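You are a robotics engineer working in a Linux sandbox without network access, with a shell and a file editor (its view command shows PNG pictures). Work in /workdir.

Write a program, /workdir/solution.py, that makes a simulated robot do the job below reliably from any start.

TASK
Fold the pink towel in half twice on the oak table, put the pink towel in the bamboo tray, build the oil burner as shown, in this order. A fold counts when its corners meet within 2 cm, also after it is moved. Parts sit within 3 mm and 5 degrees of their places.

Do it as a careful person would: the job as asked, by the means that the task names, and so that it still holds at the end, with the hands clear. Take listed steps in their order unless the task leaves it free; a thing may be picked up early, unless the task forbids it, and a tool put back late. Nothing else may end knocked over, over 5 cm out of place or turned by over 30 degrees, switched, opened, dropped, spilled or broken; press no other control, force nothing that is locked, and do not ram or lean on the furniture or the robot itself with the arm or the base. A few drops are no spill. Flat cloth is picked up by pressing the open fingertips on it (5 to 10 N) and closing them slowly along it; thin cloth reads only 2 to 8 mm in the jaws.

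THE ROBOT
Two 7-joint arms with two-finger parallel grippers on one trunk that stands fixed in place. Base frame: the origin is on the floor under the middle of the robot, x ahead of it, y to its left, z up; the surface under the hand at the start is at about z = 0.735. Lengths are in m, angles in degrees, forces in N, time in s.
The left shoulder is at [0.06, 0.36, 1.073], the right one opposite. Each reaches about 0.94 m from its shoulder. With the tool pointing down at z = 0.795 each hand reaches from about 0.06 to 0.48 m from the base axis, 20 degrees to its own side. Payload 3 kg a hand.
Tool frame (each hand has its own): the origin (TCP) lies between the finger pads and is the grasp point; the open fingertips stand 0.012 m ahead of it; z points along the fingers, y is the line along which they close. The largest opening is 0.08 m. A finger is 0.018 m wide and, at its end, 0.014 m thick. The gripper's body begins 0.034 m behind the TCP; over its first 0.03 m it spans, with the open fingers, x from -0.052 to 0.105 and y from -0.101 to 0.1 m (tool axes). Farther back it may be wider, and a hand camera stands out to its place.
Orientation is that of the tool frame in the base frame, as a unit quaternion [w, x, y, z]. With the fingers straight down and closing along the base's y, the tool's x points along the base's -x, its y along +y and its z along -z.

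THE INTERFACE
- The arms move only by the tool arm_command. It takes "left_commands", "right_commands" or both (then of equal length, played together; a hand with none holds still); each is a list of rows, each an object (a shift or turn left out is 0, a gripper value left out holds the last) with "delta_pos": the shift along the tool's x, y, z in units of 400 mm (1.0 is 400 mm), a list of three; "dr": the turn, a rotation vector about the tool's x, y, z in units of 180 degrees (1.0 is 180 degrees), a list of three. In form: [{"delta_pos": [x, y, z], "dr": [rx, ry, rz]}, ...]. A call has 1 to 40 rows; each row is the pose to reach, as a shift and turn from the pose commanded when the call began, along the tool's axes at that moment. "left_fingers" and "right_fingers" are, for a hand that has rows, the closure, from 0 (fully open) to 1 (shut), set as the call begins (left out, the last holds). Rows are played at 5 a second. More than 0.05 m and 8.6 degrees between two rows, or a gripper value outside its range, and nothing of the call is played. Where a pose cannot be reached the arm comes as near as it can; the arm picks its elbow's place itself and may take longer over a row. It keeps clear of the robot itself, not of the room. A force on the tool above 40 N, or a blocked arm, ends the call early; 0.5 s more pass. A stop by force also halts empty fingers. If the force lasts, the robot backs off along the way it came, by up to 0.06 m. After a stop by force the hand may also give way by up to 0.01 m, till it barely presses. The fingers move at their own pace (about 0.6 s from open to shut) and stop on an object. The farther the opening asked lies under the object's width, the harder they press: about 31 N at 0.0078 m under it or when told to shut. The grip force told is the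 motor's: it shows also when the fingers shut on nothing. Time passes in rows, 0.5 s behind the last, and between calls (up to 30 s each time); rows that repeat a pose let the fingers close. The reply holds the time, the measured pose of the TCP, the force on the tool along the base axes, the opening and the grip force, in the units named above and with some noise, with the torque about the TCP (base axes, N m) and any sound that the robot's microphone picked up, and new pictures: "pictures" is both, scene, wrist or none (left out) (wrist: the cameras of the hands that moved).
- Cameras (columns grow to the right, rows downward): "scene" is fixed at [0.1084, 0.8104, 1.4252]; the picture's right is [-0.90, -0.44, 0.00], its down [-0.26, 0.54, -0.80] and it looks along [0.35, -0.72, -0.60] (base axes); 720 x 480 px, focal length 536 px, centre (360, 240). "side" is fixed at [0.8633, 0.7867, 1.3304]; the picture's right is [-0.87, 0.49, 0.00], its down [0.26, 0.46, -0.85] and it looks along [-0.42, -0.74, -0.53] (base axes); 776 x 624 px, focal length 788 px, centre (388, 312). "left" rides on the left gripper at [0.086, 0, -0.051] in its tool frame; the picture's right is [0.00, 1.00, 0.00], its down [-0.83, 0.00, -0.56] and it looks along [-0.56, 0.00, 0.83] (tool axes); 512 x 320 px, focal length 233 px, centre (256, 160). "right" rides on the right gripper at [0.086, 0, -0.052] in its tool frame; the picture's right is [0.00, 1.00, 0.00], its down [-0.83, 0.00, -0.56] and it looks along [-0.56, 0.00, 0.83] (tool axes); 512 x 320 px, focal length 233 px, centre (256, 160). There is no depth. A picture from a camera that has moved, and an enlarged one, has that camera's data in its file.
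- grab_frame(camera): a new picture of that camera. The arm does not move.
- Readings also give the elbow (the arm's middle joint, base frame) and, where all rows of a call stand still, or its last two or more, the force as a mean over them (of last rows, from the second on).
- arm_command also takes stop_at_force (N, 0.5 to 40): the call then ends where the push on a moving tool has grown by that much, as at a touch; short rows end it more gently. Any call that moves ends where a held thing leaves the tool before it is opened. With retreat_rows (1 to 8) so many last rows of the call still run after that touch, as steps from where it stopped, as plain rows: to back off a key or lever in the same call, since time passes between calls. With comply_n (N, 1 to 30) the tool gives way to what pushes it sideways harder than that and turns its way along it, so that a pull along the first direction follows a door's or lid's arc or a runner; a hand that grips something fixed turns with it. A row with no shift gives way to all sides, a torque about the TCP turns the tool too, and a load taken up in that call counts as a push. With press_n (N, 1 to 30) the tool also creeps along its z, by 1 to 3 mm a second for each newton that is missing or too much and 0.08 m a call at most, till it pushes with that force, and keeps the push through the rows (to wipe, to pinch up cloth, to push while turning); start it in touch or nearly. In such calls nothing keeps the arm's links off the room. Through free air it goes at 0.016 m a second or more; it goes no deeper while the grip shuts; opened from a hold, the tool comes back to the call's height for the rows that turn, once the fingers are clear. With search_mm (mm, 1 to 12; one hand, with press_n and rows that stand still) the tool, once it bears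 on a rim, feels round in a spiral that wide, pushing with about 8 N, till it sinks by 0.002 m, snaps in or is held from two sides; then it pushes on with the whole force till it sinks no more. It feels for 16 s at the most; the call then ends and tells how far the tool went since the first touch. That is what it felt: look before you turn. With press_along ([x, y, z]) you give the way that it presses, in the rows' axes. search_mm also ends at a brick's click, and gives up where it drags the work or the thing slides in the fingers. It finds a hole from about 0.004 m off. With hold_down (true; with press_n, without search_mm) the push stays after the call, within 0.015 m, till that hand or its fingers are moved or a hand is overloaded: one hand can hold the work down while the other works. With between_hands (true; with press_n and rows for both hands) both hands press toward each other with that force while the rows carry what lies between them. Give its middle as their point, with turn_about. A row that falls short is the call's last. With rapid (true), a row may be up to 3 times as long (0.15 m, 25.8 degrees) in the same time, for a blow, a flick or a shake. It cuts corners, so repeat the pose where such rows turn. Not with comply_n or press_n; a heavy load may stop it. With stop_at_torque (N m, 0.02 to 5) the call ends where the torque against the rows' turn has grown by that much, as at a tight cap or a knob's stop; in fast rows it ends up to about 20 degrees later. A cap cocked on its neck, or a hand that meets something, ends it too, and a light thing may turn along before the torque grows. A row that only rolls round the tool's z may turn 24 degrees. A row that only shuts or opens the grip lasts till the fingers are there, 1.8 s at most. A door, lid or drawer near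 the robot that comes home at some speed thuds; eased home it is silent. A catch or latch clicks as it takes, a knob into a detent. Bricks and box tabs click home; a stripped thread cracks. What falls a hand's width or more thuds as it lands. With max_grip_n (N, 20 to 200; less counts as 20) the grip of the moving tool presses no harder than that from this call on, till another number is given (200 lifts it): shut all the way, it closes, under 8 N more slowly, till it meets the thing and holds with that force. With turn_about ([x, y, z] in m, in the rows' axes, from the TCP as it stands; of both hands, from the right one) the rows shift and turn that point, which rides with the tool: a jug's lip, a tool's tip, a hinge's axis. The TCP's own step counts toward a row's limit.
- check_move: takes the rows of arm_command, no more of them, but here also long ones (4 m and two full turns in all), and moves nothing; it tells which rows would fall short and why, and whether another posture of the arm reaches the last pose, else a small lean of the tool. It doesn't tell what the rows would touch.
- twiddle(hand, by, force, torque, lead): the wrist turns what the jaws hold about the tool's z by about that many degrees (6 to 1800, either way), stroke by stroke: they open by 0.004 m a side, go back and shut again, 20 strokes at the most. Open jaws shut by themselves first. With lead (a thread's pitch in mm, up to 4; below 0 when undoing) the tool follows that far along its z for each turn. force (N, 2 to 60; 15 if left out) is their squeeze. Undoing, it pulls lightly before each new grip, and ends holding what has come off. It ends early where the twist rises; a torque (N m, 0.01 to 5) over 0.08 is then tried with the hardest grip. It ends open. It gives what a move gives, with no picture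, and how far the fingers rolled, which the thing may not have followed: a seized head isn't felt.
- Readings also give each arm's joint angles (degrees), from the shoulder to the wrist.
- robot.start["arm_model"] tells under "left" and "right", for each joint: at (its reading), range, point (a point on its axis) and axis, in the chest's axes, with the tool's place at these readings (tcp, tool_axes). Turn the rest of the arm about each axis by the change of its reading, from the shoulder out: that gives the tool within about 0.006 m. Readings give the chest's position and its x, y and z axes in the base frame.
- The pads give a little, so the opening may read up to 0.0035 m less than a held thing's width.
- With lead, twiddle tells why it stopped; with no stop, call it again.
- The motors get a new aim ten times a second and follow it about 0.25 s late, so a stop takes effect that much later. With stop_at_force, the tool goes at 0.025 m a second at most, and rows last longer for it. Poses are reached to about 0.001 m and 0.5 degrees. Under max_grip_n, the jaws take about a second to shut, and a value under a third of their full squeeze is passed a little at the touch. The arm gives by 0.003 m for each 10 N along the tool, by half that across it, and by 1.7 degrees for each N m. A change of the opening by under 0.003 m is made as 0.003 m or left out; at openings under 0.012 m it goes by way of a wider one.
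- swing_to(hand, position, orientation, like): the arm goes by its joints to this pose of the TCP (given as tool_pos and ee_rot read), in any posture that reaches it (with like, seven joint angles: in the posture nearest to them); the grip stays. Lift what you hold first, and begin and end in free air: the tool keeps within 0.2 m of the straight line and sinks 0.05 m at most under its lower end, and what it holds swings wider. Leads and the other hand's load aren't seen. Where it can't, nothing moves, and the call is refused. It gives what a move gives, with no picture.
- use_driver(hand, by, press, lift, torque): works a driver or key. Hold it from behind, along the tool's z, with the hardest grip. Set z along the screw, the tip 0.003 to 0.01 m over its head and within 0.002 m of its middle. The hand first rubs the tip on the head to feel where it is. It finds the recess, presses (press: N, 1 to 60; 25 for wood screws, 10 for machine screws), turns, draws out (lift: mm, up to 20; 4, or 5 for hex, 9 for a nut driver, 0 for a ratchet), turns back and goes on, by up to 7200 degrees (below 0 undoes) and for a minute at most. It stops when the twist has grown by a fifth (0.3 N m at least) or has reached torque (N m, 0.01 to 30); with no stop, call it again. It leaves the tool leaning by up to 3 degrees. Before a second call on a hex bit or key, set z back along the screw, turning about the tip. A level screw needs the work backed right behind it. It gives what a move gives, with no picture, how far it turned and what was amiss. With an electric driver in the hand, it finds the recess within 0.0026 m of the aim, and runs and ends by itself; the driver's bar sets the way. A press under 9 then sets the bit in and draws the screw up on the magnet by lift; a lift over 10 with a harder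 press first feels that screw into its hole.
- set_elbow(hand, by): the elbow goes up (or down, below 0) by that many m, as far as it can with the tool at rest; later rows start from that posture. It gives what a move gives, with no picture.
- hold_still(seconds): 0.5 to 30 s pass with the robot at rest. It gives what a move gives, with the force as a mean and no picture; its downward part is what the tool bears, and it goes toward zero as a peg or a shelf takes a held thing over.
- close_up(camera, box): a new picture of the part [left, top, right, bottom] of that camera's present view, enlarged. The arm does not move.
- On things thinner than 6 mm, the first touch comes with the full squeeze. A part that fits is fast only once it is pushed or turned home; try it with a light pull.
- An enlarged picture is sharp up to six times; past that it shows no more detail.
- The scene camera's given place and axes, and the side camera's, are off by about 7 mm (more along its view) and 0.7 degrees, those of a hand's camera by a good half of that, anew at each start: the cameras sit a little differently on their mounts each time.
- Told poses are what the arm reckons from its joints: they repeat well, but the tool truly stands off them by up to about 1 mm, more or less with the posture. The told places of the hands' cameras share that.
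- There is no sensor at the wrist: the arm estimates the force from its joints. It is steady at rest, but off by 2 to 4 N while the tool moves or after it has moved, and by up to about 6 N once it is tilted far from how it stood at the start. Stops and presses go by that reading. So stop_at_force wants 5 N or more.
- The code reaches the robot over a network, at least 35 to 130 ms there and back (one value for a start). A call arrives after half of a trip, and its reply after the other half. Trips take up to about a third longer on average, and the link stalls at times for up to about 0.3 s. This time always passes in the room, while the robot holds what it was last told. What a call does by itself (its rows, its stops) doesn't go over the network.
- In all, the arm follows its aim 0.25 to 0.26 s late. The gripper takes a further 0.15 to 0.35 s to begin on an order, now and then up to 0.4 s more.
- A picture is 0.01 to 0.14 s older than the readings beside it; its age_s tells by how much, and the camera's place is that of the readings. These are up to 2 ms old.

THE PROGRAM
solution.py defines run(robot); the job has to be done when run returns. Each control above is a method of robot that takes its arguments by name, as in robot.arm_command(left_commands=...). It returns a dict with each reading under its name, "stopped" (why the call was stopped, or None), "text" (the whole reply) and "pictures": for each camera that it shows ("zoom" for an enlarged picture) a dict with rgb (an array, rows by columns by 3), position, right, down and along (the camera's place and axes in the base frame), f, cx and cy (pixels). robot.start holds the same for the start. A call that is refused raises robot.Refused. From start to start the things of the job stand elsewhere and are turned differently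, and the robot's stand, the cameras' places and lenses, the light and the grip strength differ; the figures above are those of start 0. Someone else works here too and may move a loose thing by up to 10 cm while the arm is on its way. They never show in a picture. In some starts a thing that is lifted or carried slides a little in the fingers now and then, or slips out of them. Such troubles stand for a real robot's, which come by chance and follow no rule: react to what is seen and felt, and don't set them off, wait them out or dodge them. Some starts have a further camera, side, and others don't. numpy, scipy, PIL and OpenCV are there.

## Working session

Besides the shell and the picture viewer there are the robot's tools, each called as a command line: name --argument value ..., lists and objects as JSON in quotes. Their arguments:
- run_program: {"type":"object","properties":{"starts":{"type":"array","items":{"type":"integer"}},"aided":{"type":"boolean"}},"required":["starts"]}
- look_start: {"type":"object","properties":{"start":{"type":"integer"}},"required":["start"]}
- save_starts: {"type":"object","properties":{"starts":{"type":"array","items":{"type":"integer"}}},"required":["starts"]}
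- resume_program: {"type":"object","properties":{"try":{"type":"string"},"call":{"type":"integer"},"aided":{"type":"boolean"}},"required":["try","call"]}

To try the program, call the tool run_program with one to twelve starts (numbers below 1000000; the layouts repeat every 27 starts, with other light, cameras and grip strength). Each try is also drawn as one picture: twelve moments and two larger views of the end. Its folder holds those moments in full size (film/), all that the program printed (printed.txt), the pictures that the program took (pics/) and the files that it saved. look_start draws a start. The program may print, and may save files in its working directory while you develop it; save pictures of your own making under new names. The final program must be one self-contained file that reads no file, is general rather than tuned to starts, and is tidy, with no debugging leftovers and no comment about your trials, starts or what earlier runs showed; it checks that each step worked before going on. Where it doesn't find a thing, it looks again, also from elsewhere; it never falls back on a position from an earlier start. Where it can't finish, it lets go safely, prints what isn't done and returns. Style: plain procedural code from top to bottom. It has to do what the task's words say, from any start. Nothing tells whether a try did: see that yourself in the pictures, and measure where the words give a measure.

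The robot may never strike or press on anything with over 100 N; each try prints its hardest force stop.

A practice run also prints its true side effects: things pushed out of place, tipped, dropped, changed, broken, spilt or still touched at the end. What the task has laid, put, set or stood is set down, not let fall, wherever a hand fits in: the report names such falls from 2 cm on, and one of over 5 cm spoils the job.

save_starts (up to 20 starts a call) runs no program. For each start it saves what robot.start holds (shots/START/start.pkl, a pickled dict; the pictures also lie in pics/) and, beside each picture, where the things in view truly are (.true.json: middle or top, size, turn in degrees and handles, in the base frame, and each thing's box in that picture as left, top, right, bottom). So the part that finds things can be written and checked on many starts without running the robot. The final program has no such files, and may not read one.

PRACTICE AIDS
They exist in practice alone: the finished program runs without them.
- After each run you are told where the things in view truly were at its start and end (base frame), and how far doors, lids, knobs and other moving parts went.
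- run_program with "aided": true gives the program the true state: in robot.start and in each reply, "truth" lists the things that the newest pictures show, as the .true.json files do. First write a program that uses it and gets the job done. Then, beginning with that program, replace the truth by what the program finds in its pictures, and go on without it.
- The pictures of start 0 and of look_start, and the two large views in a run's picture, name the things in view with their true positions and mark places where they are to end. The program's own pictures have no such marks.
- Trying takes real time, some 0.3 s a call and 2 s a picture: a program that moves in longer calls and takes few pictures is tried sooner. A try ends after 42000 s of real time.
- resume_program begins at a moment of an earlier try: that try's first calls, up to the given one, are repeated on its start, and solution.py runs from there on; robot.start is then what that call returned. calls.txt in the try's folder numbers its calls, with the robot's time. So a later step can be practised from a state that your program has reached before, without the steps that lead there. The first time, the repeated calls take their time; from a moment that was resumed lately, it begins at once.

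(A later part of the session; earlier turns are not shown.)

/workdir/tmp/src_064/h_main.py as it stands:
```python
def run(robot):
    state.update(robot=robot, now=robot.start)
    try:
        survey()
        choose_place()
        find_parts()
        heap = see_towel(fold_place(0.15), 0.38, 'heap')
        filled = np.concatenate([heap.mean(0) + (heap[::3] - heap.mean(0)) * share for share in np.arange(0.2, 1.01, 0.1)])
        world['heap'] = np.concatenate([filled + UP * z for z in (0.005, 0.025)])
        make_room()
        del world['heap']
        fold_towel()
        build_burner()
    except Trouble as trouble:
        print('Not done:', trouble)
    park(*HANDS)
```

```bash
cd /workdir && cat src/b_motion.py && cat src/h_main.py && cat dev/hooks.py && cat dev/n1.py && cat dev/full.sh && cat dev/final.py
```

```text
# ---------------------------------------------------------------- geometry

def unit(v):
    v = np.asarray(v, float)
    return v / np.linalg.norm(v)


def at(p, z):
    return np.array([p[0], p[1], z], float)


def heading(degrees):
    return np.array([np.cos(np.radians(degrees)), np.sin(np.radians(degrees)), 0.0])


def bearing(v):
    return np.degrees(np.arctan2(v[1], v[0]))


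def apart(a, b):
    return float(np.hypot(a[0] - b[0], a[1] - b[1]))


def down(yaw=0.0, pitch=0.0):
    """Fingers down. At yaw 0 the camera is on the robot's side; at pitch 34 it looks straight down."""
    return Rotation.from_euler('ZY', [yaw, 180 + pitch], degrees=True).as_matrix()


def leaned(R, toward, degrees):
    """The orientation R with the top of the hand leaned toward a level direction."""
    return Rotation.from_rotvec(np.cross(UP, unit(at(toward, 0))) * np.radians(degrees)).as_matrix() @ R


def yaw_of(hand, R):
    """The hand's yaw, counted within the range of its wrist."""
    middle = -60 * SIDE[hand]
    return middle + (bearing(R[:, 1]) - 90 - middle + 180) % 360 - 180


def ring(centre, radius, count=16):
    angles = np.linspace(0, 2 * np.pi, count, endpoint=False)
    return np.asarray(centre, float) + radius * np.stack([np.cos(angles), np.sin(angles), 0 * angles], 1)


def outline(corners, count=20):
    return np.concatenate([np.linspace(a, b, count, endpoint=False)
                           for a, b in zip(corners, np.roll(corners, -1, 0))])


def rectangle(centre, yaw, length, width):
    u, v = heading(yaw) * length / 2, heading(yaw + 90) * width / 2
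    return np.asarray(centre, float) + np.array([u + v, -u + v, -u - v, u - v])


def inside(points, centre, yaw, length, width):
    """How far points lie inside a rectangle; below 0 outside it."""
    offset = np.asarray(points)[..., :2] - centre[:2]
    return np.minimum(length / 2 - np.abs(offset @ heading(yaw)[:2]), width / 2 - np.abs(offset @ heading(yaw + 90)[:2]))


# ---------------------------------------------------------------- moving

def call(name, **arguments):
    reply = getattr(state['robot'], name)(**arguments)
    if 'left_tool_pos' in reply:
        state['now'] = reply
    return reply


def pose(hand):
    w, x, y, z = state['now'][hand + '_ee_rot']
    return np.array(state['now'][hand + '_tool_pos']), Rotation.from_quat([x, y, z, w]).as_matrix()


def gap(hand):
    return state['now'][hand + '_finger_gap']


def miss(goals):
    """How far the hands are from their goals, in units of 4 mm and 2 degrees."""
    return max(max(np.linalg.norm(p - pose(hand)[0]) / 0.004, np.degrees(Rotation.from_matrix(R.T @ pose(hand)[1]).magnitude()) / 2)
               for hand, (p, R) in goals.items())


def send(paths, openings, options):
    """One arm command. True if nothing stopped it."""
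    arguments = dict(options)
    for hand, path in paths.items():
        p0, R0 = pose(hand)
        arguments[hand + '_commands'] = [{'delta_pos': (R0.T @ (p - p0) / 0.4).tolist(),
                                          'dr': (Rotation.from_matrix(R0.T @ R).as_rotvec() / np.pi).tolist()} for p, R in path]
        if openings and hand in openings:
            arguments[hand + '_fingers'] = float(np.clip(1 - openings[hand] / 0.08, 0, 1))
    reply = call('arm_command', **arguments)
    log_reply(reply, options)  # DEV
    return not reply['stopped']


def play(paths, openings=None, **options):
    """Play a list of poses for each hand. True if nothing stopped them and the last one was reached."""
    for first in range(0, len(next(iter(paths.values()))), 40):
        ends = {hand: path[:first + 40][-1] for hand, path in paths.items()}
        if not send({hand: path[first:first + 40] for hand, path in paths.items()}, openings, options):
            return False
        if 'press_n' not in options and miss(ends) > 1:
            note_miss(ends)  # DEV
            # Rows count from the commanded pose, which lies off the measured one while the hand presses on something.
            if miss(ends) > 4 or not send({hand: [end] for hand, end in ends.items()}, None, {}) or miss(ends) > 1:
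                return False
    return True


def between(hand, a, b, share):
    """The pose part way from a to b; the wrist turns the way that its range allows."""
    yaws = [yaw_of(hand, R) for R in (a[1], b[1])]
    tilts = [Rotation.from_matrix(down(yaw).T @ R).as_rotvec() for yaw, R in zip(yaws, (a[1], b[1]))]
    tilt = Rotation.from_rotvec(tilts[0] + (tilts[1] - tilts[0]) * share).as_matrix()
    return a[0] + (b[0] - a[0]) * share, down(yaws[0] + (yaws[1] - yaws[0]) * share) @ tilt


def move(*stops, step=0.045, rest=0, openings=None, **options):
    """Go along straight lines through stops, each a dict of hand: (position, orientation)."""
    last = {hand: pose(hand) for hand in stops[0]}
    paths = {hand: [] for hand in last}
    for stop in stops:
        count = 1
        for hand, (p, R) in stop.items():
            half = between(hand, last[hand], (p, R), 0.5)[1]
            turn = sum(np.degrees(Rotation.from_matrix(half.T @ end).magnitude()) for end in (last[hand][1], R))
            count = max(count, int(np.ceil(max(np.linalg.norm(p - last[hand][0]) / step, turn / 7.8))))
        for hand in stop:
            paths[hand] += [between(hand, last[hand], stop[hand], (k + 1) / count) for k in range(count)]
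        last = stop
    return play({hand: path + path[-1:] * rest for hand, path in paths.items()}, openings, **options)


def stay(hands, rows=1, openings=None, **options):
    return play({hand: [pose(hand)] * rows for hand in hands}, openings, **options)


def shoulder(hand):
    return np.array([0.06, 0.36 * SIDE[hand], 1.073])


def arm_shape(hand, p, R):
    """With the elbow up: the distance from the shoulder to the wrist, and how far the wrist is bent (degrees)."""
    flange = p - 0.207 * R[:, 2] - shoulder(hand)
    out = unit(at(flange, 0))
    wrist = flange - 0.088 * unit(out - (out @ R[:, 2]) * R[:, 2])
    span = np.linalg.norm(wrist)
    dip = np.arccos(min(1, (span ** 2 + 0.0476) / (0.7856 * span))) - np.arcsin(wrist[2] / span)
    return span, 78 - np.degrees(dip + np.arcsin(out @ R[:, 2]))


def strain(hand, p, R):
    """How far a pose lies outside the arm's easy range (m); 0 within it."""
    span, bend = arm_shape(hand, p, R)
    turn = SIDE[hand] * (yaw_of(hand, R) - bearing(p - shoulder(hand)))
    return max(0, 0.245 - span, span - 0.70, (-12 - bend) / 1000, (turn - 105) / 1000, (-195 - turn) / 1000)


def parking(hand):
    return np.array([0.52, 0.46 * SIDE[hand], 1.1]), down(-60 * SIDE[hand])


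def crossing_room(hand, goal, z, points, load):
    """The least room that the hand and the part in it have on the way to a goal at the height z.

    Turning the hand far with a nearly straight wrist winds the forearm up, and counts as a lack of room."""
    ends = [(at(p, max(p[2], z)), R) for p, R in (pose(hand), goal)]
    turn = abs(yaw_of(hand, goal[1]) - yaw_of(hand, ends[0][1]))
    room = 1.0
    for share in np.linspace(0, 1, 21)[1:-1]:
        p, R = between(hand, *ends, share)
        room = min(room, clearance(p, R, gap(hand), points), 0.015 + (arm_shape(hand, p, R)[1] - min(35, turn / 2)) / 4000)
        if load:
            shape = PARTS[load['kind']]
            high = points[(points[:, 2] > p[2] - shape['height'] - 0.012) & (points[:, 2] < p[2])]
            room = min(room, np.linalg.norm((high - p)[:, :2], axis=1).min(initial=1) - shape['radius'])
    return room


def cross_over(goals, height, openings=None, rest=0, load=None):
    """Rise to this height, or higher if something is in the way, cross over and come down to the goals."""
    if 'bamboo' in world:
        points = obstacles(load)
        height = max(np.arange(height, 1.1, 0.015), default=height,
                     key=lambda z: min(0.015, *(crossing_room(hand, goals[hand], z, points, load) for hand in goals)))
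    up, over = {}, {}
    for hand, (p, R) in goals.items():
        p0, R0 = pose(hand)
        up[hand] = at(p0, max(p0[2], height)), R0
        over[hand] = at(p, max(p[2], height)), R
    stops = [stop for stop, before in ((up, {h: pose(h) for h in goals}), (over, up), (goals, over))
             if stop is over or any(np.linalg.norm(stop[h][0] - before[h][0]) > 0.001 for h in goals)]
    return move(*stops, step=0.03 if load else 0.045, openings=openings, rest=rest)


def unwind(hand):
    """Take an arm up into free air and swing it back into its usual posture."""
    for _ in range(15):
        p, R = pose(hand)
        if p[2] > 0.93:
            break
        out = unit(at(p - shoulder(hand), 0))
        if state['now'][hand + '_joint angles'][5] < -20 and p[2] > 0.8:
            R = leaned(R, -out, 7)
        away = 0.025 * heading(90 * SIDE[hand]) * (apart(p, pose(OTHER[hand])[0]) < 0.3)
        move({hand: (p + 0.025 * out * (arm_shape(hand, p, R)[0] < 0.25) + away + 0.03 * UP, R)})
    home = np.array([0.68, 0.28 * SIDE[hand], 1.11])
    cross_over({hand: (home, down())}, 1.05)
    note_joints('unwind', hand)  # DEV
    try:
        call('swing_to', hand=hand, position=home.tolist(), orientation=[0, 0, 1, 0], like=state['robot'].start[hand + '_joint angles'])
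    except state['robot'].Refused:
        pass
    note_joints('  to', hand)  # DEV


def raise_elbows(hands):
    """Bring elbows that have drifted sideways back up."""
    for hand in hands:
        if abs(state['now'][hand + '_joint angles'][2]) > 25:
            call('set_elbow', hand=hand, by=0.2)


def travel(goals, height=0.92, openings=None, rest=0, load=None):
    """Cross over to the goals. Empty hands that fall short are unwound and try once more."""
    raise_elbows(goals)
    if cross_over(goals, height, openings, rest, load):
        raise_elbows(goals)
        return True
    if load or state['now']['stopped']:
        return False
    for hand in goals:
        unwind(hand)
    return cross_over(goals, height, openings, rest)


def rise(hands, by):
    return move({hand: (pose(hand)[0] + UP * by, pose(hand)[1]) for hand in hands}, step=0.025)


def wound_up(hand):
    joints = state['now'][hand + '_joint angles']
    return abs(joints[2]) > 45 or abs(joints[4]) > 80


def park(*hands):
    away = [hand for hand in hands if np.linalg.norm(pose(hand)[0] - parking(hand)[0]) > 0.02]
    for hand in away:
        if wound_up(hand):
            unwind(hand)
        travel({hand: parking(hand)}, 0.95)


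# ---------------------------------------------------------------- keeping clear

def leaflet_points(margin=0.0):
    """Points on the face of the leaflet, which leans back from its foot."""
    centre, yaw = world['leaflet']
    foot = centre + np.linspace(-0.21 - margin, 0.21 + margin, 30)[:, None] * heading(yaw + 90)
    return np.concatenate([foot + rise * (UP + 0.45 * heading(yaw)) for rise in np.arange(0, 0.28 + margin, 0.015)])


def obstacles(skip=None):
    """Points on everything that a hand must not touch."""
    front, middle = world['front'], world['middle']
    heights = np.arange(0.75, 1.25, 0.03)
    points = [[(front - 0.01, y, z) for y in middle + np.arange(0.59, 0.85, 0.03) for z in heights],
              [(x, middle + 0.59, z) for x in front - np.arange(0.01, 0.3, 0.03) for z in heights],
              outline(rectangle(*world['bamboo'], 0.28, 0.226), 30)]
    for z in heights[:12]:
        points += [ring((0.06, y, z), 0.09) for y in (0.36, -0.36)]
    points += [leaflet_points(), world.get('heap', np.empty((0, 3)))]
    if 'tray' in world:
        points.append(outline(rectangle(*world['tray'], 0.268, 0.218), 30))
    if 'base' in world:
        points.append(base_outline(*world['base']))
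    for part in world.get('parts', []):
        if part is not skip:
            shape = PARTS[part['kind']]
            points += [ring(part['foot'] + UP * shape['height'] * share, shape['radius']) for share in (0.4, 0.7, 1)]
    return np.concatenate(points)


def clearance(p, R, opening, points):
    """The least distance from the hand at this pose to the points and to the table."""
    inner = opening / 2
    boxes = np.array([
        [(-0.009, inner, -0.012), (0.009, inner + 0.014, 0.012)],
        [(-0.011, inner, -0.04), (0.011, inner + 0.026, -0.012)],
        [(-0.052, 0, -0.11), (0.035, 0.101, -0.034)],
        [(0.0, 0, -0.11), (0.11, 0.025, -0.034)],
        [(-0.08, 0, -0.3), (0.08, 0.08, -0.11)]])
    local = (points - p) @ R
    local = local[np.abs(local).max(1) < 0.33]
    local[:, 1] = np.abs(local[:, 1])
    outside = np.maximum(np.maximum(boxes[:, :1] - local, local - boxes[:, 1:]), 0)
    lowest = min(p[2] + R[2] @ (x, y, -0.034) for x, y in ((-0.052, 0.1), (-0.052, -0.1), (0.11, 0.025), (0.11, -0.025)))
    return min(np.linalg.norm(outside, axis=2).min(initial=1.0), lowest - TABLE)


def base_outline(centre, yaw, count=12):
    """Points round the top edge of the burner's base."""
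    u, v = heading(yaw), heading(yaw + 90)
    angles = np.linspace(-np.pi / 2, np.pi / 2, count)[:, None]
    half = np.concatenate([0.045 * u + 0.04 * (np.cos(angles) * u + np.sin(angles) * v),
                           np.linspace(0.04, -0.04, count // 2)[:, None] * u + 0.04 * v])
    return centre + np.concatenate([half, -half])


# ---------------------------------------------------------------- the job

def prepare():
    """Find everything on the table and clear the place for folding."""
    survey()
    choose_place()
    find_parts()
    edge = see_towel(fold_place(0.15), 0.38, 'heap')
    heap = np.concatenate([edge.mean(0) + (edge[::3] - edge.mean(0)) * share for share in np.arange(0.2, 1.01, 0.1)])
    world['heap'] = np.concatenate([heap + UP * z for z in (0.005, 0.025)])
    make_room()
    del world['heap']


def run(robot):
    state.update(robot=robot, now=robot.start)
    to_do = ['folding the towel and putting it in the tray', 'building the oil burner']
    try:
        prepare()
        fold_towel()
        to_do.pop(0)
        build_burner()
    except (Trouble, robot.Refused) as trouble:
        print('Not done: ' + '; '.join(to_do) + '. Reason:', trouble)
        for hand in HANDS:
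            let_go(hand)
    park(*HANDS)
PICS=[]
def keep(name,hand,view):
    r=state.get('last',{}); v=dict(view,hand=hand); v['png']=cv2.imencode('.png',v.pop('rgb'))[1].tobytes()
    PICS.append((name,v,r.get('truth'),{k:x for k,x in state['now'].items() if k not in('pictures','truth','text','arm_model')},dict(state.get('lay',{}),call=state.get('calls'),world={k:x for k,x in copy.deepcopy(world).items() if k!='heap'})))
    if name in('spread','strip','packet','tray','half','top'):
        t=truth('pink towel')
        if t:
            c=np.array(t[0]['own_corners']); state['c']=c
            if name=='strip':
                l=np.argsort(c[:,1]); r=sorted(l[:2],key=lambda k:c[k,2]); l=sorted(l[2:],key=lambda k:-c[k,2]); state['roles']=o=r+l; q=np.array([rel(p) for p in c])
                print(f"@{state['calls']} STRIP L {mm(q[o[2]]-q[o[3]])} R {mm(q[o[1]]-q[o[0]])}")
            elif name in('packet','tray'):
                o=state.get('roles',np.argsort(c[:,2])); off=(t[0]['centre']-world['bamboo'][0])[:2]; tr=abs(off[1])<.1
                q=np.array([(p[1],-p[0]) if tr else rel(p) for p in c])[o]
                print(f"@{state['calls']} {'TRAY' if tr else 'PACKET'} spread {mm([max(apart(p,q) for p in c for q in c)])} z{mm([np.ptp(c[:,2])])}:",' '.join(mm(p-q[0]) for p in q[1:]),'| at',mm(off))
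            elif name=='spread': print(f"@{state['calls']} t={state['now']['t']} spread: open {t[0]['lies_open']}",' '.join(mm(rel(p)) for p in c))
def dump(): pickle.dump(PICS,open('pics.pkl','wb'))
def truth(name=None): return [x for x in state.get('last',{}).get('truth') or [] if name in (None,x['name'])]
_call=call
def call(name,**a):
    state['calls']=state.get('calls',0)+1; r=_call(name,**a)
    if r.get('pictures'): state['last']=r
    return r
def lay(name): return [t for t in LAYOUTS[state['lay']['n']] if t['name']==name]
def guess_layout(T):
    return min(LAYOUTS,key=lambda s:sum(min([apart(t.get('centre',t.get('top')),u.get('centre',u.get('top'))) for u in LAYOUTS[s] if u['name']==t['name']] or [0]) for t in T))
def note_survey(*sc):
    o=f'survey {np.round(sc,2)}'
    if 'lay' in state:
        b=lay('bamboo tray')[0]; b=np.array(b.get('top') or b['centre']); o+=f" layout {state['lay']['n']} table {mm([world['front']-b[0]+.2,world['middle']-b[1]-.345])} bamboo {mm((world['bamboo'][0]-b)[:2])}"
        for t in lay('oil burner leaflet'): o+=f" leaflet {mm((world['leaflet'][0]-t['centre']+.0965*heading(t['yaw']+90))[:2])}"
    print(o)
def note_parts(sc): print(f"@{state['calls']} parts",np.round(sc,2))
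def near_true(kind,p):
    c=[t for t in truth() if KIND.get(t['name'])==kind]
    return min(c,key=lambda t:apart(t['centre'],p)) if c else None
def note_fit(tag,kind,foot,score,seat=None):
    t=near_true(kind,foot); e=apart(foot,t['centre']) if t else 0
    if seat is not None:
        B=truth('burner base'); o=''
        if t and B: o=f" true: tilt {t['tilt']} foot {t['foot_top_z'][0]} r {mm([apart(t['centre'],B[0]['centre'])])}"
        print(f"  {kind} seat off {mm1([apart(foot,seat)])} q {score:.2f}"+o)
    elif score<.5 or e>.0025: print(f"  {tag} {kind} q {score:.2f} err {mm1([e])}",t and t['tilt'])
def note_plan(part,plan): print(f"@{state['calls']} {part['kind']} {plan[0][0]} yaws {yaw_of(plan[0],plan[1]):.0f},{yaw_of(plan[0],plan[2]):.0f} pitch {np.degrees(np.arcsin(plan[1][2,0])):.0f}",end=' ')
def note_depth(hand,p): print('dz',mm1([pose(hand)[0][2]-p[2]]),end=' ')
def note_base(c,yaw,score):
    B=truth('burner base'); print(f"[base {score:.2f} {mm1([apart(c,B[0]['centre'])]) if B else ''}]",end='')
def note_grip(tag,h): print(f"  @{state['calls']} taut {mm([apart(pose('left')[0],pose('right')[0])])} gaps {mm1([gap(h) for h in HANDS])}" if tag=='taut' else f"@{state['calls']} {tag} gap {mm1([gap(h)])} z {mm(pose(h)[0][2:])}")
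def note_shift(h,s,m): print(f"  {h[0]} shift {mm(s[:2])} ({mm1([np.median(m)])})",end=' ')
def note_hem(score,a,b,plans,qa,qb): print(f"  hem {score:.2f} {mm(rel(a))} {mm(rel(b))} len {mm([apart(a,b)])} q {qa:.2f} {qb:.2f} {''.join('-' if not p else 'B' if not p[1] else 'P' if p[1]<.025 else 'Q' for p in plans.values())}")
def note_one(h,tip,inward):
    t=truth('pink towel'); print(f"  @{state['calls']} one {h[0]} {mm(rel(tip))} dir {bearing(inward):.0f}",t and 'true '+mm([min(apart(tip,c) for c in t[0]['own_corners'])]))
def note_half(cs):
    c=state.get('c'); print('  half',[None if k is None else mm(rel(k[0]))+('' if c is None else ' err '+mm((k[0]-min(c,key=lambda p:np.linalg.norm(p-k[0])))[:2])) for k in cs])
def note_tips(h,l,r,a,b):
    t=truth('pink towel'); z=t and [min(t[0]['own_corners'],key=lambda c:apart(c,p)) for p in(a,b)]
    print(f'  tips {h[0]}:{l:.2f},{r:.2f}',z and mm([apart(z[0],a),apart(z[1],b)]))
def note_miss(ends): print(f"  @{state['calls']} MISS {miss(ends):.1f}",*(mm(pose(h)[0]-e[0]) for h,e in ends.items()))
def note_before(k):
    for h in HANDS[k-1:]: snap(h,'before%d'%k)
    t=truth('pink towel')
    if t:
        c=np.array(t[0]['own_corners']); q=np.array([rel(p) for p in c])
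        if k==1:
            l=np.argsort(c[:,1]); o=sorted(l[:2],key=lambda k:c[k,2])+sorted(l[2:],key=lambda k:-c[k,2])
            print(f"@{state['calls']} BEFORE L {mm(q[o[2]]-q[o[3]])},{mm([c[o[2],2]-TABLE])} R {mm(q[o[1]]-q[o[0]])},{mm([c[o[1],2]-TABLE])}")
        else:
            o=state['roles']; print(f"@{state['calls']} BEFORE",*(f'{mm(q[j]-q[o[0]])},{mm([c[j,2]-TABLE])}' for j in o[1:]),'hand',mm(np.array(rel(pose('right')[0]))-q[o[0]]))
def note_after(k):
    for h in HANDS[k>1:]: snap(h,'after%d'%k)
def note_box(sides,fill): print(f'  box {mm(sides)} fill {fill:.2f}')
def note_spot(d,r): print(f'  spot D {mm([d])} room {mm([r])}',end='')
def note_top(s,c):
    t=truth('pink towel'); o=''
    if t and 'roles' in state: b=np.array(rel(t[0]['own_corners'][state['roles'][0]])); o=f" ref-BR {mm(rel(s)-b)} BR {mm(b)}"
    print('  top',mm(np.subtract(rel(s),rel(c)))+o)
def note_joints(t,h,over=0):
    j=state['now'][h+'_joint angles']
    if abs(j[4])>=over: print(f"  {t} {h[0]} {np.round(j).astype(int).tolist()}",end='\n' if 'to' in t else ' ')
def rel(p): o,y=world['place']; return [(np.array(p)-o)@heading(y),(np.array(p)-o)@heading(y+90)]
def note_spread(x):
    t=truth('pink towel'); c=t and t[0]['own_corners']; print('  est',mm([x]),'true',c and mm([max(apart(p,q) for p in c for q in c)]))
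def note_bamboo(c,yaw,q): print(f"  bamboo {mm((c-world['bamboo'][0])[:2])} {yaw-world['bamboo'][1]:.0f} q {q:.2f}")
_shut=shut_on_cloth
def shut_on_cloth(h,f):
    r=_shut(h,f); note_grip({'bite':'bite','pinch_edge':'edge','gather':'gather'}[__import__('sys')._getframe(1).f_code.co_name],h); return r
CAP=1100
OP2=.05
def experiment(*a): return False
class Cap(Exception): pass
_snap=snap
def snap(h,name=''):
    if state['now']['t']>CAP and name in('spread','tip','base','parts','strip'): raise Cap()
    return _snap(h,name)
_run=run
def run(robot):
    if robot.start.get('truth'): state['lay']={'n':guess_layout(robot.start['truth'])}
    try: _run(robot)
    except Cap: print('NOTE cap')
    except Exception: print(traceback.format_exc())
    finally: print('END t',state['now']['t'],'calls',state.get('calls')); dump()
def smooth(hand,corner,inward,R):
    p=corner+.045*inward
    move({hand:(at(p,.8),R)},openings={hand:.004},rest=3)
    move({hand:(at(p,.764),R)},step=.008)
    move({hand:(at(p-.01*inward,.763),R)},openings={hand:.08},rest=3)
    rise([hand],.06)
def experiment(hand,corner,inward,R):
    k=state['k']=state.get('k',0)+1
    if k==(1 if state['lay']['n']%4<2 else 2): print('ACT smooth'); smooth(hand,corner,inward,R); return True
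    if k>3: raise Again()
class Again(Exception): pass
_put=put_in_tray
def put_in_tray(limit):
    state['k']=0
    try: _put(0)
    except Again: pass
    return False
_fe=fold_end
def fold_end(e):
    global OP2
    OP2=.05 if state['lay']['n']%3 else .04
    print('ACT op',OP2); return _fe(e)
#!/bin/bash
cd /workdir; dev/mk.sh src/[b-h]_*.py dev/layouts.py dev/hooks.py "$@"
# build the final solution.py from src
import re,glob,ast
s=''.join(open(f).read() for f in sorted(glob.glob('/workdir/src/[a-h]_*.py')))
s=''.join(l for l in s.splitlines(True) if not l.rstrip().endswith('# DEV'))
s=s.replace("def snap(hand, name=''):","def snap(hand):").replace("distance, name='', ","distance, ").replace("distance, name, ","distance, ").replace("snap(hand, name)","snap(hand)")
s=re.sub(r"(snap\((?:hand|'left'|'right')), '[a-z ]+'(?: \+ kind)?\)",r"\1)",s)
s=re.sub(r", '(?:spread|heap|strip|packet|tip|tips|base|bamboo)'(?=[,)])",lambda m:m[0],s)
s=re.sub(r"((?:look_at|see_towel)\(.*?, 0\.\d+), '[a-z]+'",r"\1",s)
s=re.sub(r"\n{4,}","\n\n\n",s).rstrip()+'\n'
ast.parse(s); open('/workdir/tmp/final.py','w').write(s); print(s.count('\n'),'lines')
```

```bash
cd /workdir && cat src/c_see.py src/e_survey.py
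```

```text
# ---------------------------------------------------------------- cameras

def project(view, points):
    d = np.asarray(points, float) - view['position']
    depth = np.maximum(d @ view['along'], 1e-3)
    return np.stack([view['cx'] + view['f'] * (d @ view['right']) / depth,
                     view['cy'] + view['f'] * (d @ view['down']) / depth], -1)


def rays(view, pixels):
    pixels = np.asarray(pixels, float)
    return (view['along'] + (pixels[..., :1] - view['cx']) / view['f'] * view['right']
            + (pixels[..., 1:] - view['cy']) / view['f'] * view['down'])


def locate(view, pixels, z):
    """Where the rays through these pixels meet the level z."""
    ray = rays(view, pixels)
    return view['position'] + ray * (z - view['position'][2]) / np.minimum(ray[..., 2:], -1e-3)


def sample(image, pixels):
    """The image's values at pixels (any shape by 2); NaN outside it."""
    flat = np.asarray(pixels, np.float32).reshape(-1, 2) - 0.5
    count = len(flat)
    grid = np.pad(flat, ((0, -count % 512), (0, 0))).reshape(-1, 512, 2)
    values = cv2.remap(image, grid, None, cv2.INTER_LINEAR, borderValue=(np.nan,) * 4)
    return values.reshape(-1, *image.shape[2:])[:count].reshape(*np.shape(pixels)[:-1], *image.shape[2:])


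def fill_hull(mask, view, points):
    cv2.fillConvexPoly(mask, cv2.convexHull(project(view, points).round().astype(np.int32)), 1)


def finger_mask(view):
    """The pixels that the fingers hide."""
    p, R = view['tool']
    mask = np.zeros(view['rgb'].shape[:2], np.uint8)
    for side in (-1, 1):
        corners = [(x * wide, side * (view['gap'] / 2 + y), z) for z, wide, thick in ((0.013, 0.0105, 0.0155), (-0.04, 0.014, 0.03))
                   for x in (-1, 1) for y in (-0.0015, thick)]
        fill_hull(mask, view, p + np.array(corners) @ R.T)
    return mask > 0


def on_table(points, margin=0.0):
    depth, across = points[..., 0] - world['front'], points[..., 1] - world['middle']
    return (depth > margin) & (depth < 0.68 - margin) & (np.abs(across) < 0.6 - margin)


def pixel_grid(view):
    rows, columns = view['rgb'].shape[:2]
    return np.stack(np.meshgrid(np.arange(columns) + 0.5, np.arange(rows) + 0.5), -1)


# ---------------------------------------------------------------- seeing the towel

def pinkness(view):
    r, g, b = cv2.split(cv2.GaussianBlur(view['rgb'].astype(np.float32), (0, 0), 0.8))
    return (r - g - 1.3 * np.abs(g - b)) / (r + 30)


def towel_mask(view):
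    pink = pinkness(view)
    pink[~on_table(locate(view, pixel_grid(view), TABLE), -0.05)] = -1
    core = ndimage.binary_opening(pink > 0.13, iterations=2)
    if not core.any():
        return core
    labels, count = ndimage.label(ndimage.binary_opening(pink > 0.3 * np.median(pink[core])))
    loose = ndimage.binary_fill_holes(labels == 1 + np.argmax(ndimage.sum(core, labels, range(1, count + 1))))
    level = ndimage.maximum_filter(ndimage.median_filter(pink, 3), 7) / 2 - 0.04
    return loose & (ndimage.binary_erosion(loose, iterations=3) | (pink > level))


def towel_outline(view, z=TABLE + 0.003):
    """The towel's outline, counter-clockwise in steps of 2 mm, or None; also whether all of it is in view."""
    mask = towel_mask(view)
    if mask.sum() < 300:
        return None, False
    hidden = finger_mask(view)
    hidden[[0, -1]] = hidden[:, [0, -1]] = True
    whole = not (ndimage.binary_dilation(mask, iterations=2) & hidden).any()
    fine = cv2.resize(cv2.GaussianBlur(mask.astype(np.float32), (0, 0), 0.7), None, fx=3, fy=3) > 0.45
    contour = max(cv2.findContours(fine.astype(np.uint8), cv2.RETR_EXTERNAL, cv2.CHAIN_APPROX_NONE)[0], key=len)
    points = locate(view, (contour[:, 0] + 0.5) / 3, z)
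    points = ndimage.uniform_filter1d(points, 7, axis=0, mode='wrap')
    if signed_area(points) < 0:
        points = points[::-1]
    run = np.r_[0, np.cumsum(np.linalg.norm(np.diff(points, axis=0), axis=1))]
    steps = np.arange(0, run[-1], 0.002)
    return np.stack([np.interp(steps, run, points[:, k]) for k in range(3)], 1), whole


def signed_area(points):
    x, y = points[:, 0], points[:, 1]
    return float(x @ np.roll(y, -1) - y @ np.roll(x, -1)) / 2


def turning(edge, reach):
    """By how many degrees an outline turns left at each point, seen over this many steps to either side."""
    a, b = edge - np.roll(edge, reach, 0), np.roll(edge, -reach, 0) - edge
    return np.degrees(np.arctan2(a[:, 0] * b[:, 1] - a[:, 1] * b[:, 0], (a * b).sum(1)))


def outline_corners(edge):
    """Convex corners of an outline as (index, how much like a corner of flat cloth it is)."""
    near, far = turning(edge, 5), turning(edge, 16)
    peaks = np.nonzero((near + far == ndimage.maximum_filter1d(near + far, 31, mode='wrap')) & (far > 40))[0]
    return [(i, min(near[i], far[i], 80) / 80 - max(0, abs(near[i] - far[i]) - 12) / 80 - max(0, far[i] - 110) / 60) for i in peaks]


def corner_at(edge, index):
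    """The tip of a corner, where its two sides meet, and the directions of the next side and the one before."""
    sides = [edge[(index + way * np.arange(3, 18)) % len(edge)] for way in (1, -1)]
    ahead, behind = (unit(side[8:].mean(0) - side[:7].mean(0)) for side in sides)
    middles = [side.mean(0) for side in sides]
    run = np.linalg.lstsq(np.stack([ahead, -behind], 1), middles[1] - middles[0], rcond=None)[0][0]
    tip = middles[0] + run * ahead
    return (tip if apart(tip, edge[index]) < 0.008 else edge[index]), ahead, behind


def corner_near(edge, guess, reach):
    """The outline's corner that is nearest to a guess, or None."""
    corners = [] if edge is None else [index for index, _ in outline_corners(edge) if apart(edge[index], guess) < reach]
    return corner_at(edge, min(corners, key=lambda index: apart(edge[index], guess))) if corners else None


def box_of(edge):
    """The smallest rectangle round an outline (corners from the near right on), its sides and how full it is."""
    corners = cv2.boxPoints(cv2.minAreaRect(edge[:, :2].astype(np.float32) * 1000)) / 1000
    corners = np.array(sorted((at(p, TABLE) for p in corners), key=lambda p: bearing(p - at(corners.mean(0), TABLE))))
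    sides = sorted(apart(corners[1], corners[k]) for k in (0, 2))
    return corners, sides[::-1], signed_area(edge) / np.prod(sides)


def hem_pairs(edge):
    """Pairs of corners that may end one hem, the likeliest first, as (score, first index, second index)."""
    corners, pairs = outline_corners(edge), []
    for i, first in corners:
        for j, second in corners:
            run = np.roll(edge, -i, 0)[:(j - i) % len(edge) + 1]
            length = apart(edge[i], edge[j])
            if 0.15 < length < 0.42:
                bulge = np.abs(np.cross(run - edge[i], unit(edge[j] - edge[i]))[:, 2]).max()
                detour = len(run) * 0.002 / length - 1
                across = abs(edge[i, 1] - edge[j, 1])
                pairs.append((first + second + 2 * length + 4 * across - 12 * bulge - 2 * detour, i, j))
    return sorted(pairs, reverse=True)


# ---------------------------------------------------------------- looking

def placed(hand, picture, tool):
    return dict(mounted(picture, tool, state[hand + ' mount']), gap=gap(hand))


def snap(hand, name=''):
    view = placed(hand, call('grab_frame', camera=hand)['pictures'][hand], pose(hand))
    keep(name, hand, view)  # DEV
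    return view


def make_way(hand):
    if not gripping([hand]):
        park(hand)


def look_at(hand, target, distance, name='', yaws=(0, -30, 30, -60, 60, -90, 90), pitches=(21, 30, 10, 40, 0, -10, -20), opening=None):
    """Take a picture from above, with the target clear of the fingers."""
    make_way(OTHER[hand])
    points, stands = obstacles(), []
    for yaw in yaws:
        for pitch in pitches:
            R = down(yaw, pitch)
            p = target - R @ (distance * unit([-0.365, 0, 0.931]) + CAMERA)
            stands.append((strain(hand, p, R) + max(0, 0.02 - clearance(p, R, 0.08, points)), len(stands), p, R))
    travel({hand: min(stands)[2:]}, 0.9, opening and {hand: opening}, rest=1)
    return snap(hand, name)


def survey():
    """Calibrate the hands' cameras and find the table, the leaflet and the bamboo tray."""
    shots = [(hand, state['now']['pictures'][hand], pose(hand)) for hand in HANDS]
    for enough, stands in ((0.6, ((0.62, 0.3, 30), (0.52, 0.25, 5), (0.42, 0.33, 30))),
                           (0.4, ((0.48, 0.42, 35), (0.55, 0.18, 20), (0.68, 0.22, 0)))):
        for x, y, pitch in stands:
            travel({hand: (np.array([x, y * SIDE[hand], 1.12]), down(0, pitch)) for hand in HANDS}, 1.05, rest=2)
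            shots += [(hand, call('grab_frame', camera=hand)['pictures'][hand], pose(hand)) for hand in HANDS]
        for hand in HANDS:
            state[hand + ' mount'] = np.median([fit_mount(picture, gap(hand))[0] for by, picture, _ in shots if by == hand], 0)
        views = [placed(*shot) for shot in shots]
        for (hand, _, _), view in zip(shots, views): keep('survey', hand, view)  # DEV
        world.clear()
        edge, _, table = find_shape(views, (1, 0, 0), TABLE, table_edges)
        world.update(front=edge[0], middle=edge[1])
        foot, yaw, leaflet = find_shape(views, (-0.7, 0, 1), TABLE, leaflet_edge, np.arange(-24, 25, 1.5), 0.2)
        world['leaflet'] = foot, yaw
        centre, yaw, bamboo = find_shape(views, (0.3, 0.4, 0.3), TABLE + 0.02, bamboo_edges, np.arange(-9, 10, 3))
        world['bamboo'] = centre, yaw
        note_survey(table, leaflet, bamboo)  # DEV
        if table > 0.4 and leaflet > enough and bamboo > 0.3:
            return
    raise Trouble('the table, the leaflet or the bamboo tray was not found')


def find_bamboo():
    """Look at the bamboo tray once more and note its place."""
    view = look_at('right', world['bamboo'][0], 0.36, 'bamboo', opening=0.08)
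    centre, yaw, score = find_shape([view], (0.3, 0.4, 0.3), TABLE + 0.02, bamboo_edges, world['bamboo'][1] + np.arange(-9, 10, 3))
    note_bamboo(centre, yaw, score)  # DEV
    if score > 0.3:
        world['bamboo'] = centre, yaw


def level_at(p):
    """The height of what a loose part stands on."""
    return TABLE + 0.004 * (inside(p, *world['tray'], 0.27, 0.22) > 0)


def amber_map(views):
    """How much of a bottle's amber glass is seen above each place on the table."""
    maps = []
    for view in views:
        r, g, b = cv2.split(cv2.GaussianBlur(view['rgb'].astype(np.float32), (0, 0), 0.6))
        amber = np.clip(np.minimum(6 * (r - 1.45 * g), 12 * (g - 1.1 * b)) / (r + 20), 0, 1)
        amber *= on_table(locate(view, pixel_grid(view), TABLE), -0.008) & ~ndimage.binary_dilation(towel_mask(view), iterations=4)
        amber[hidden_mask(view)] = np.nan
        maps += [ndimage.maximum_filter(ndimage.gaussian_filter(sample(amber, project(view, table_map(z))), 1.5, truncate=2), 5)
                 for z in (0.745, 0.758, 0.772)]
    return seen_mean(np.array(maps))


def likeliest_part(views, kind, taken):
    """The likeliest place of a kind of part, away from those taken, and its score."""
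    shape, grid = PARTS[kind], table_map(TABLE)
    if kind == 'bottle':
        hints = amber_map(views)
    else:
        rim = circle(ORIGIN, shape['radius'])
        hints = match(from_above(views, shape['colour'], TABLE + 0.002 + shape['height']), lambda yaw: rim)[0]
    hints[~on_table(grid) | (inside(grid, *world['bamboo'], 0.284, 0.23) > -0.015)] = 0
    fits = [(grid[0, 0], 0)]
    for _ in range(5):
        cell = np.unravel_index(np.argmax(hints), hints.shape)
        guess = at(grid[cell], level_at(grid[cell]))
        fits += [(foot, score * np.sqrt(max(hints[cell], 0))) for foot, score in (fit_part(view, kind, guess, 0.012) for view in views)
                 if all(apart(foot, part['foot']) > PARTS[part['kind']]['radius'] + 0.01 for part in taken)]
        hints[np.linalg.norm(grid - grid[cell], axis=2) < 0.03] = 0
    return max(fits, key=lambda fit: fit[1])


def move_base(centre, yaw):
    """Note a new place of the base; the parts that are built in go with it."""
    before, was = world.get('base', (centre, yaw))
    turn = (yaw - was + 90) % 180 - 90
    for part in world['parts']:
        if part['built']:
            part['foot'] = centre + Rotation.from_euler('z', turn, degrees=True).apply(part['foot'] - before)
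    world['base'] = centre, was + turn


def find_parts():
    """Find the parts tray, the base and all the parts that are not yet built in."""
    built = [part for part in world.get('parts', []) if part['built']]
    missing = sorted(ORDER[len(built):], key=lambda kind: -PARTS[kind]['radius'])
    park('right')
    views = []
    for stands in (((0.2, 0.42), (0.32, 0.42), (0.32, 0.15), (0.2, 0.15)), ((0.1, 0.0), (0.38, 0.0), (0.38, 0.3), (0.1, 0.3))):
        world['parts'] = list(built)
        for depth, across in stands:
            p = np.array([np.clip(world['front'] + depth, 0.42, 0.66), world['middle'] + across, 1.04])
            travel({'left': (p, down(0, 30))}, 1.04, {'left': 0.08}, rest=2)
            views.append(snap('left', 'parts'))
        *world['tray'], tray = find_shape(views, (-1, 0, 0.5), TABLE + 0.009, tray_edges, np.arange(-90, 90, 2))
        centre, yaw, base = find_shape(views, TEAL, TABLE + 0.018, lambda yaw: base_edges(ORIGIN, yaw), np.arange(-90, 90, 3))
        move_base(centre, yaw)
        scores = [tray, base]
        for kind in missing:
            foot, score = likeliest_part(views, kind, world['parts'])
            world['parts'].append(dict(kind=kind, foot=foot, built=False))
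            scores.append(score)
        note_parts(scores)  # DEV
        if min(scores) > 0.3:
            return
    raise Trouble('not all parts of the oil burner were found')
```

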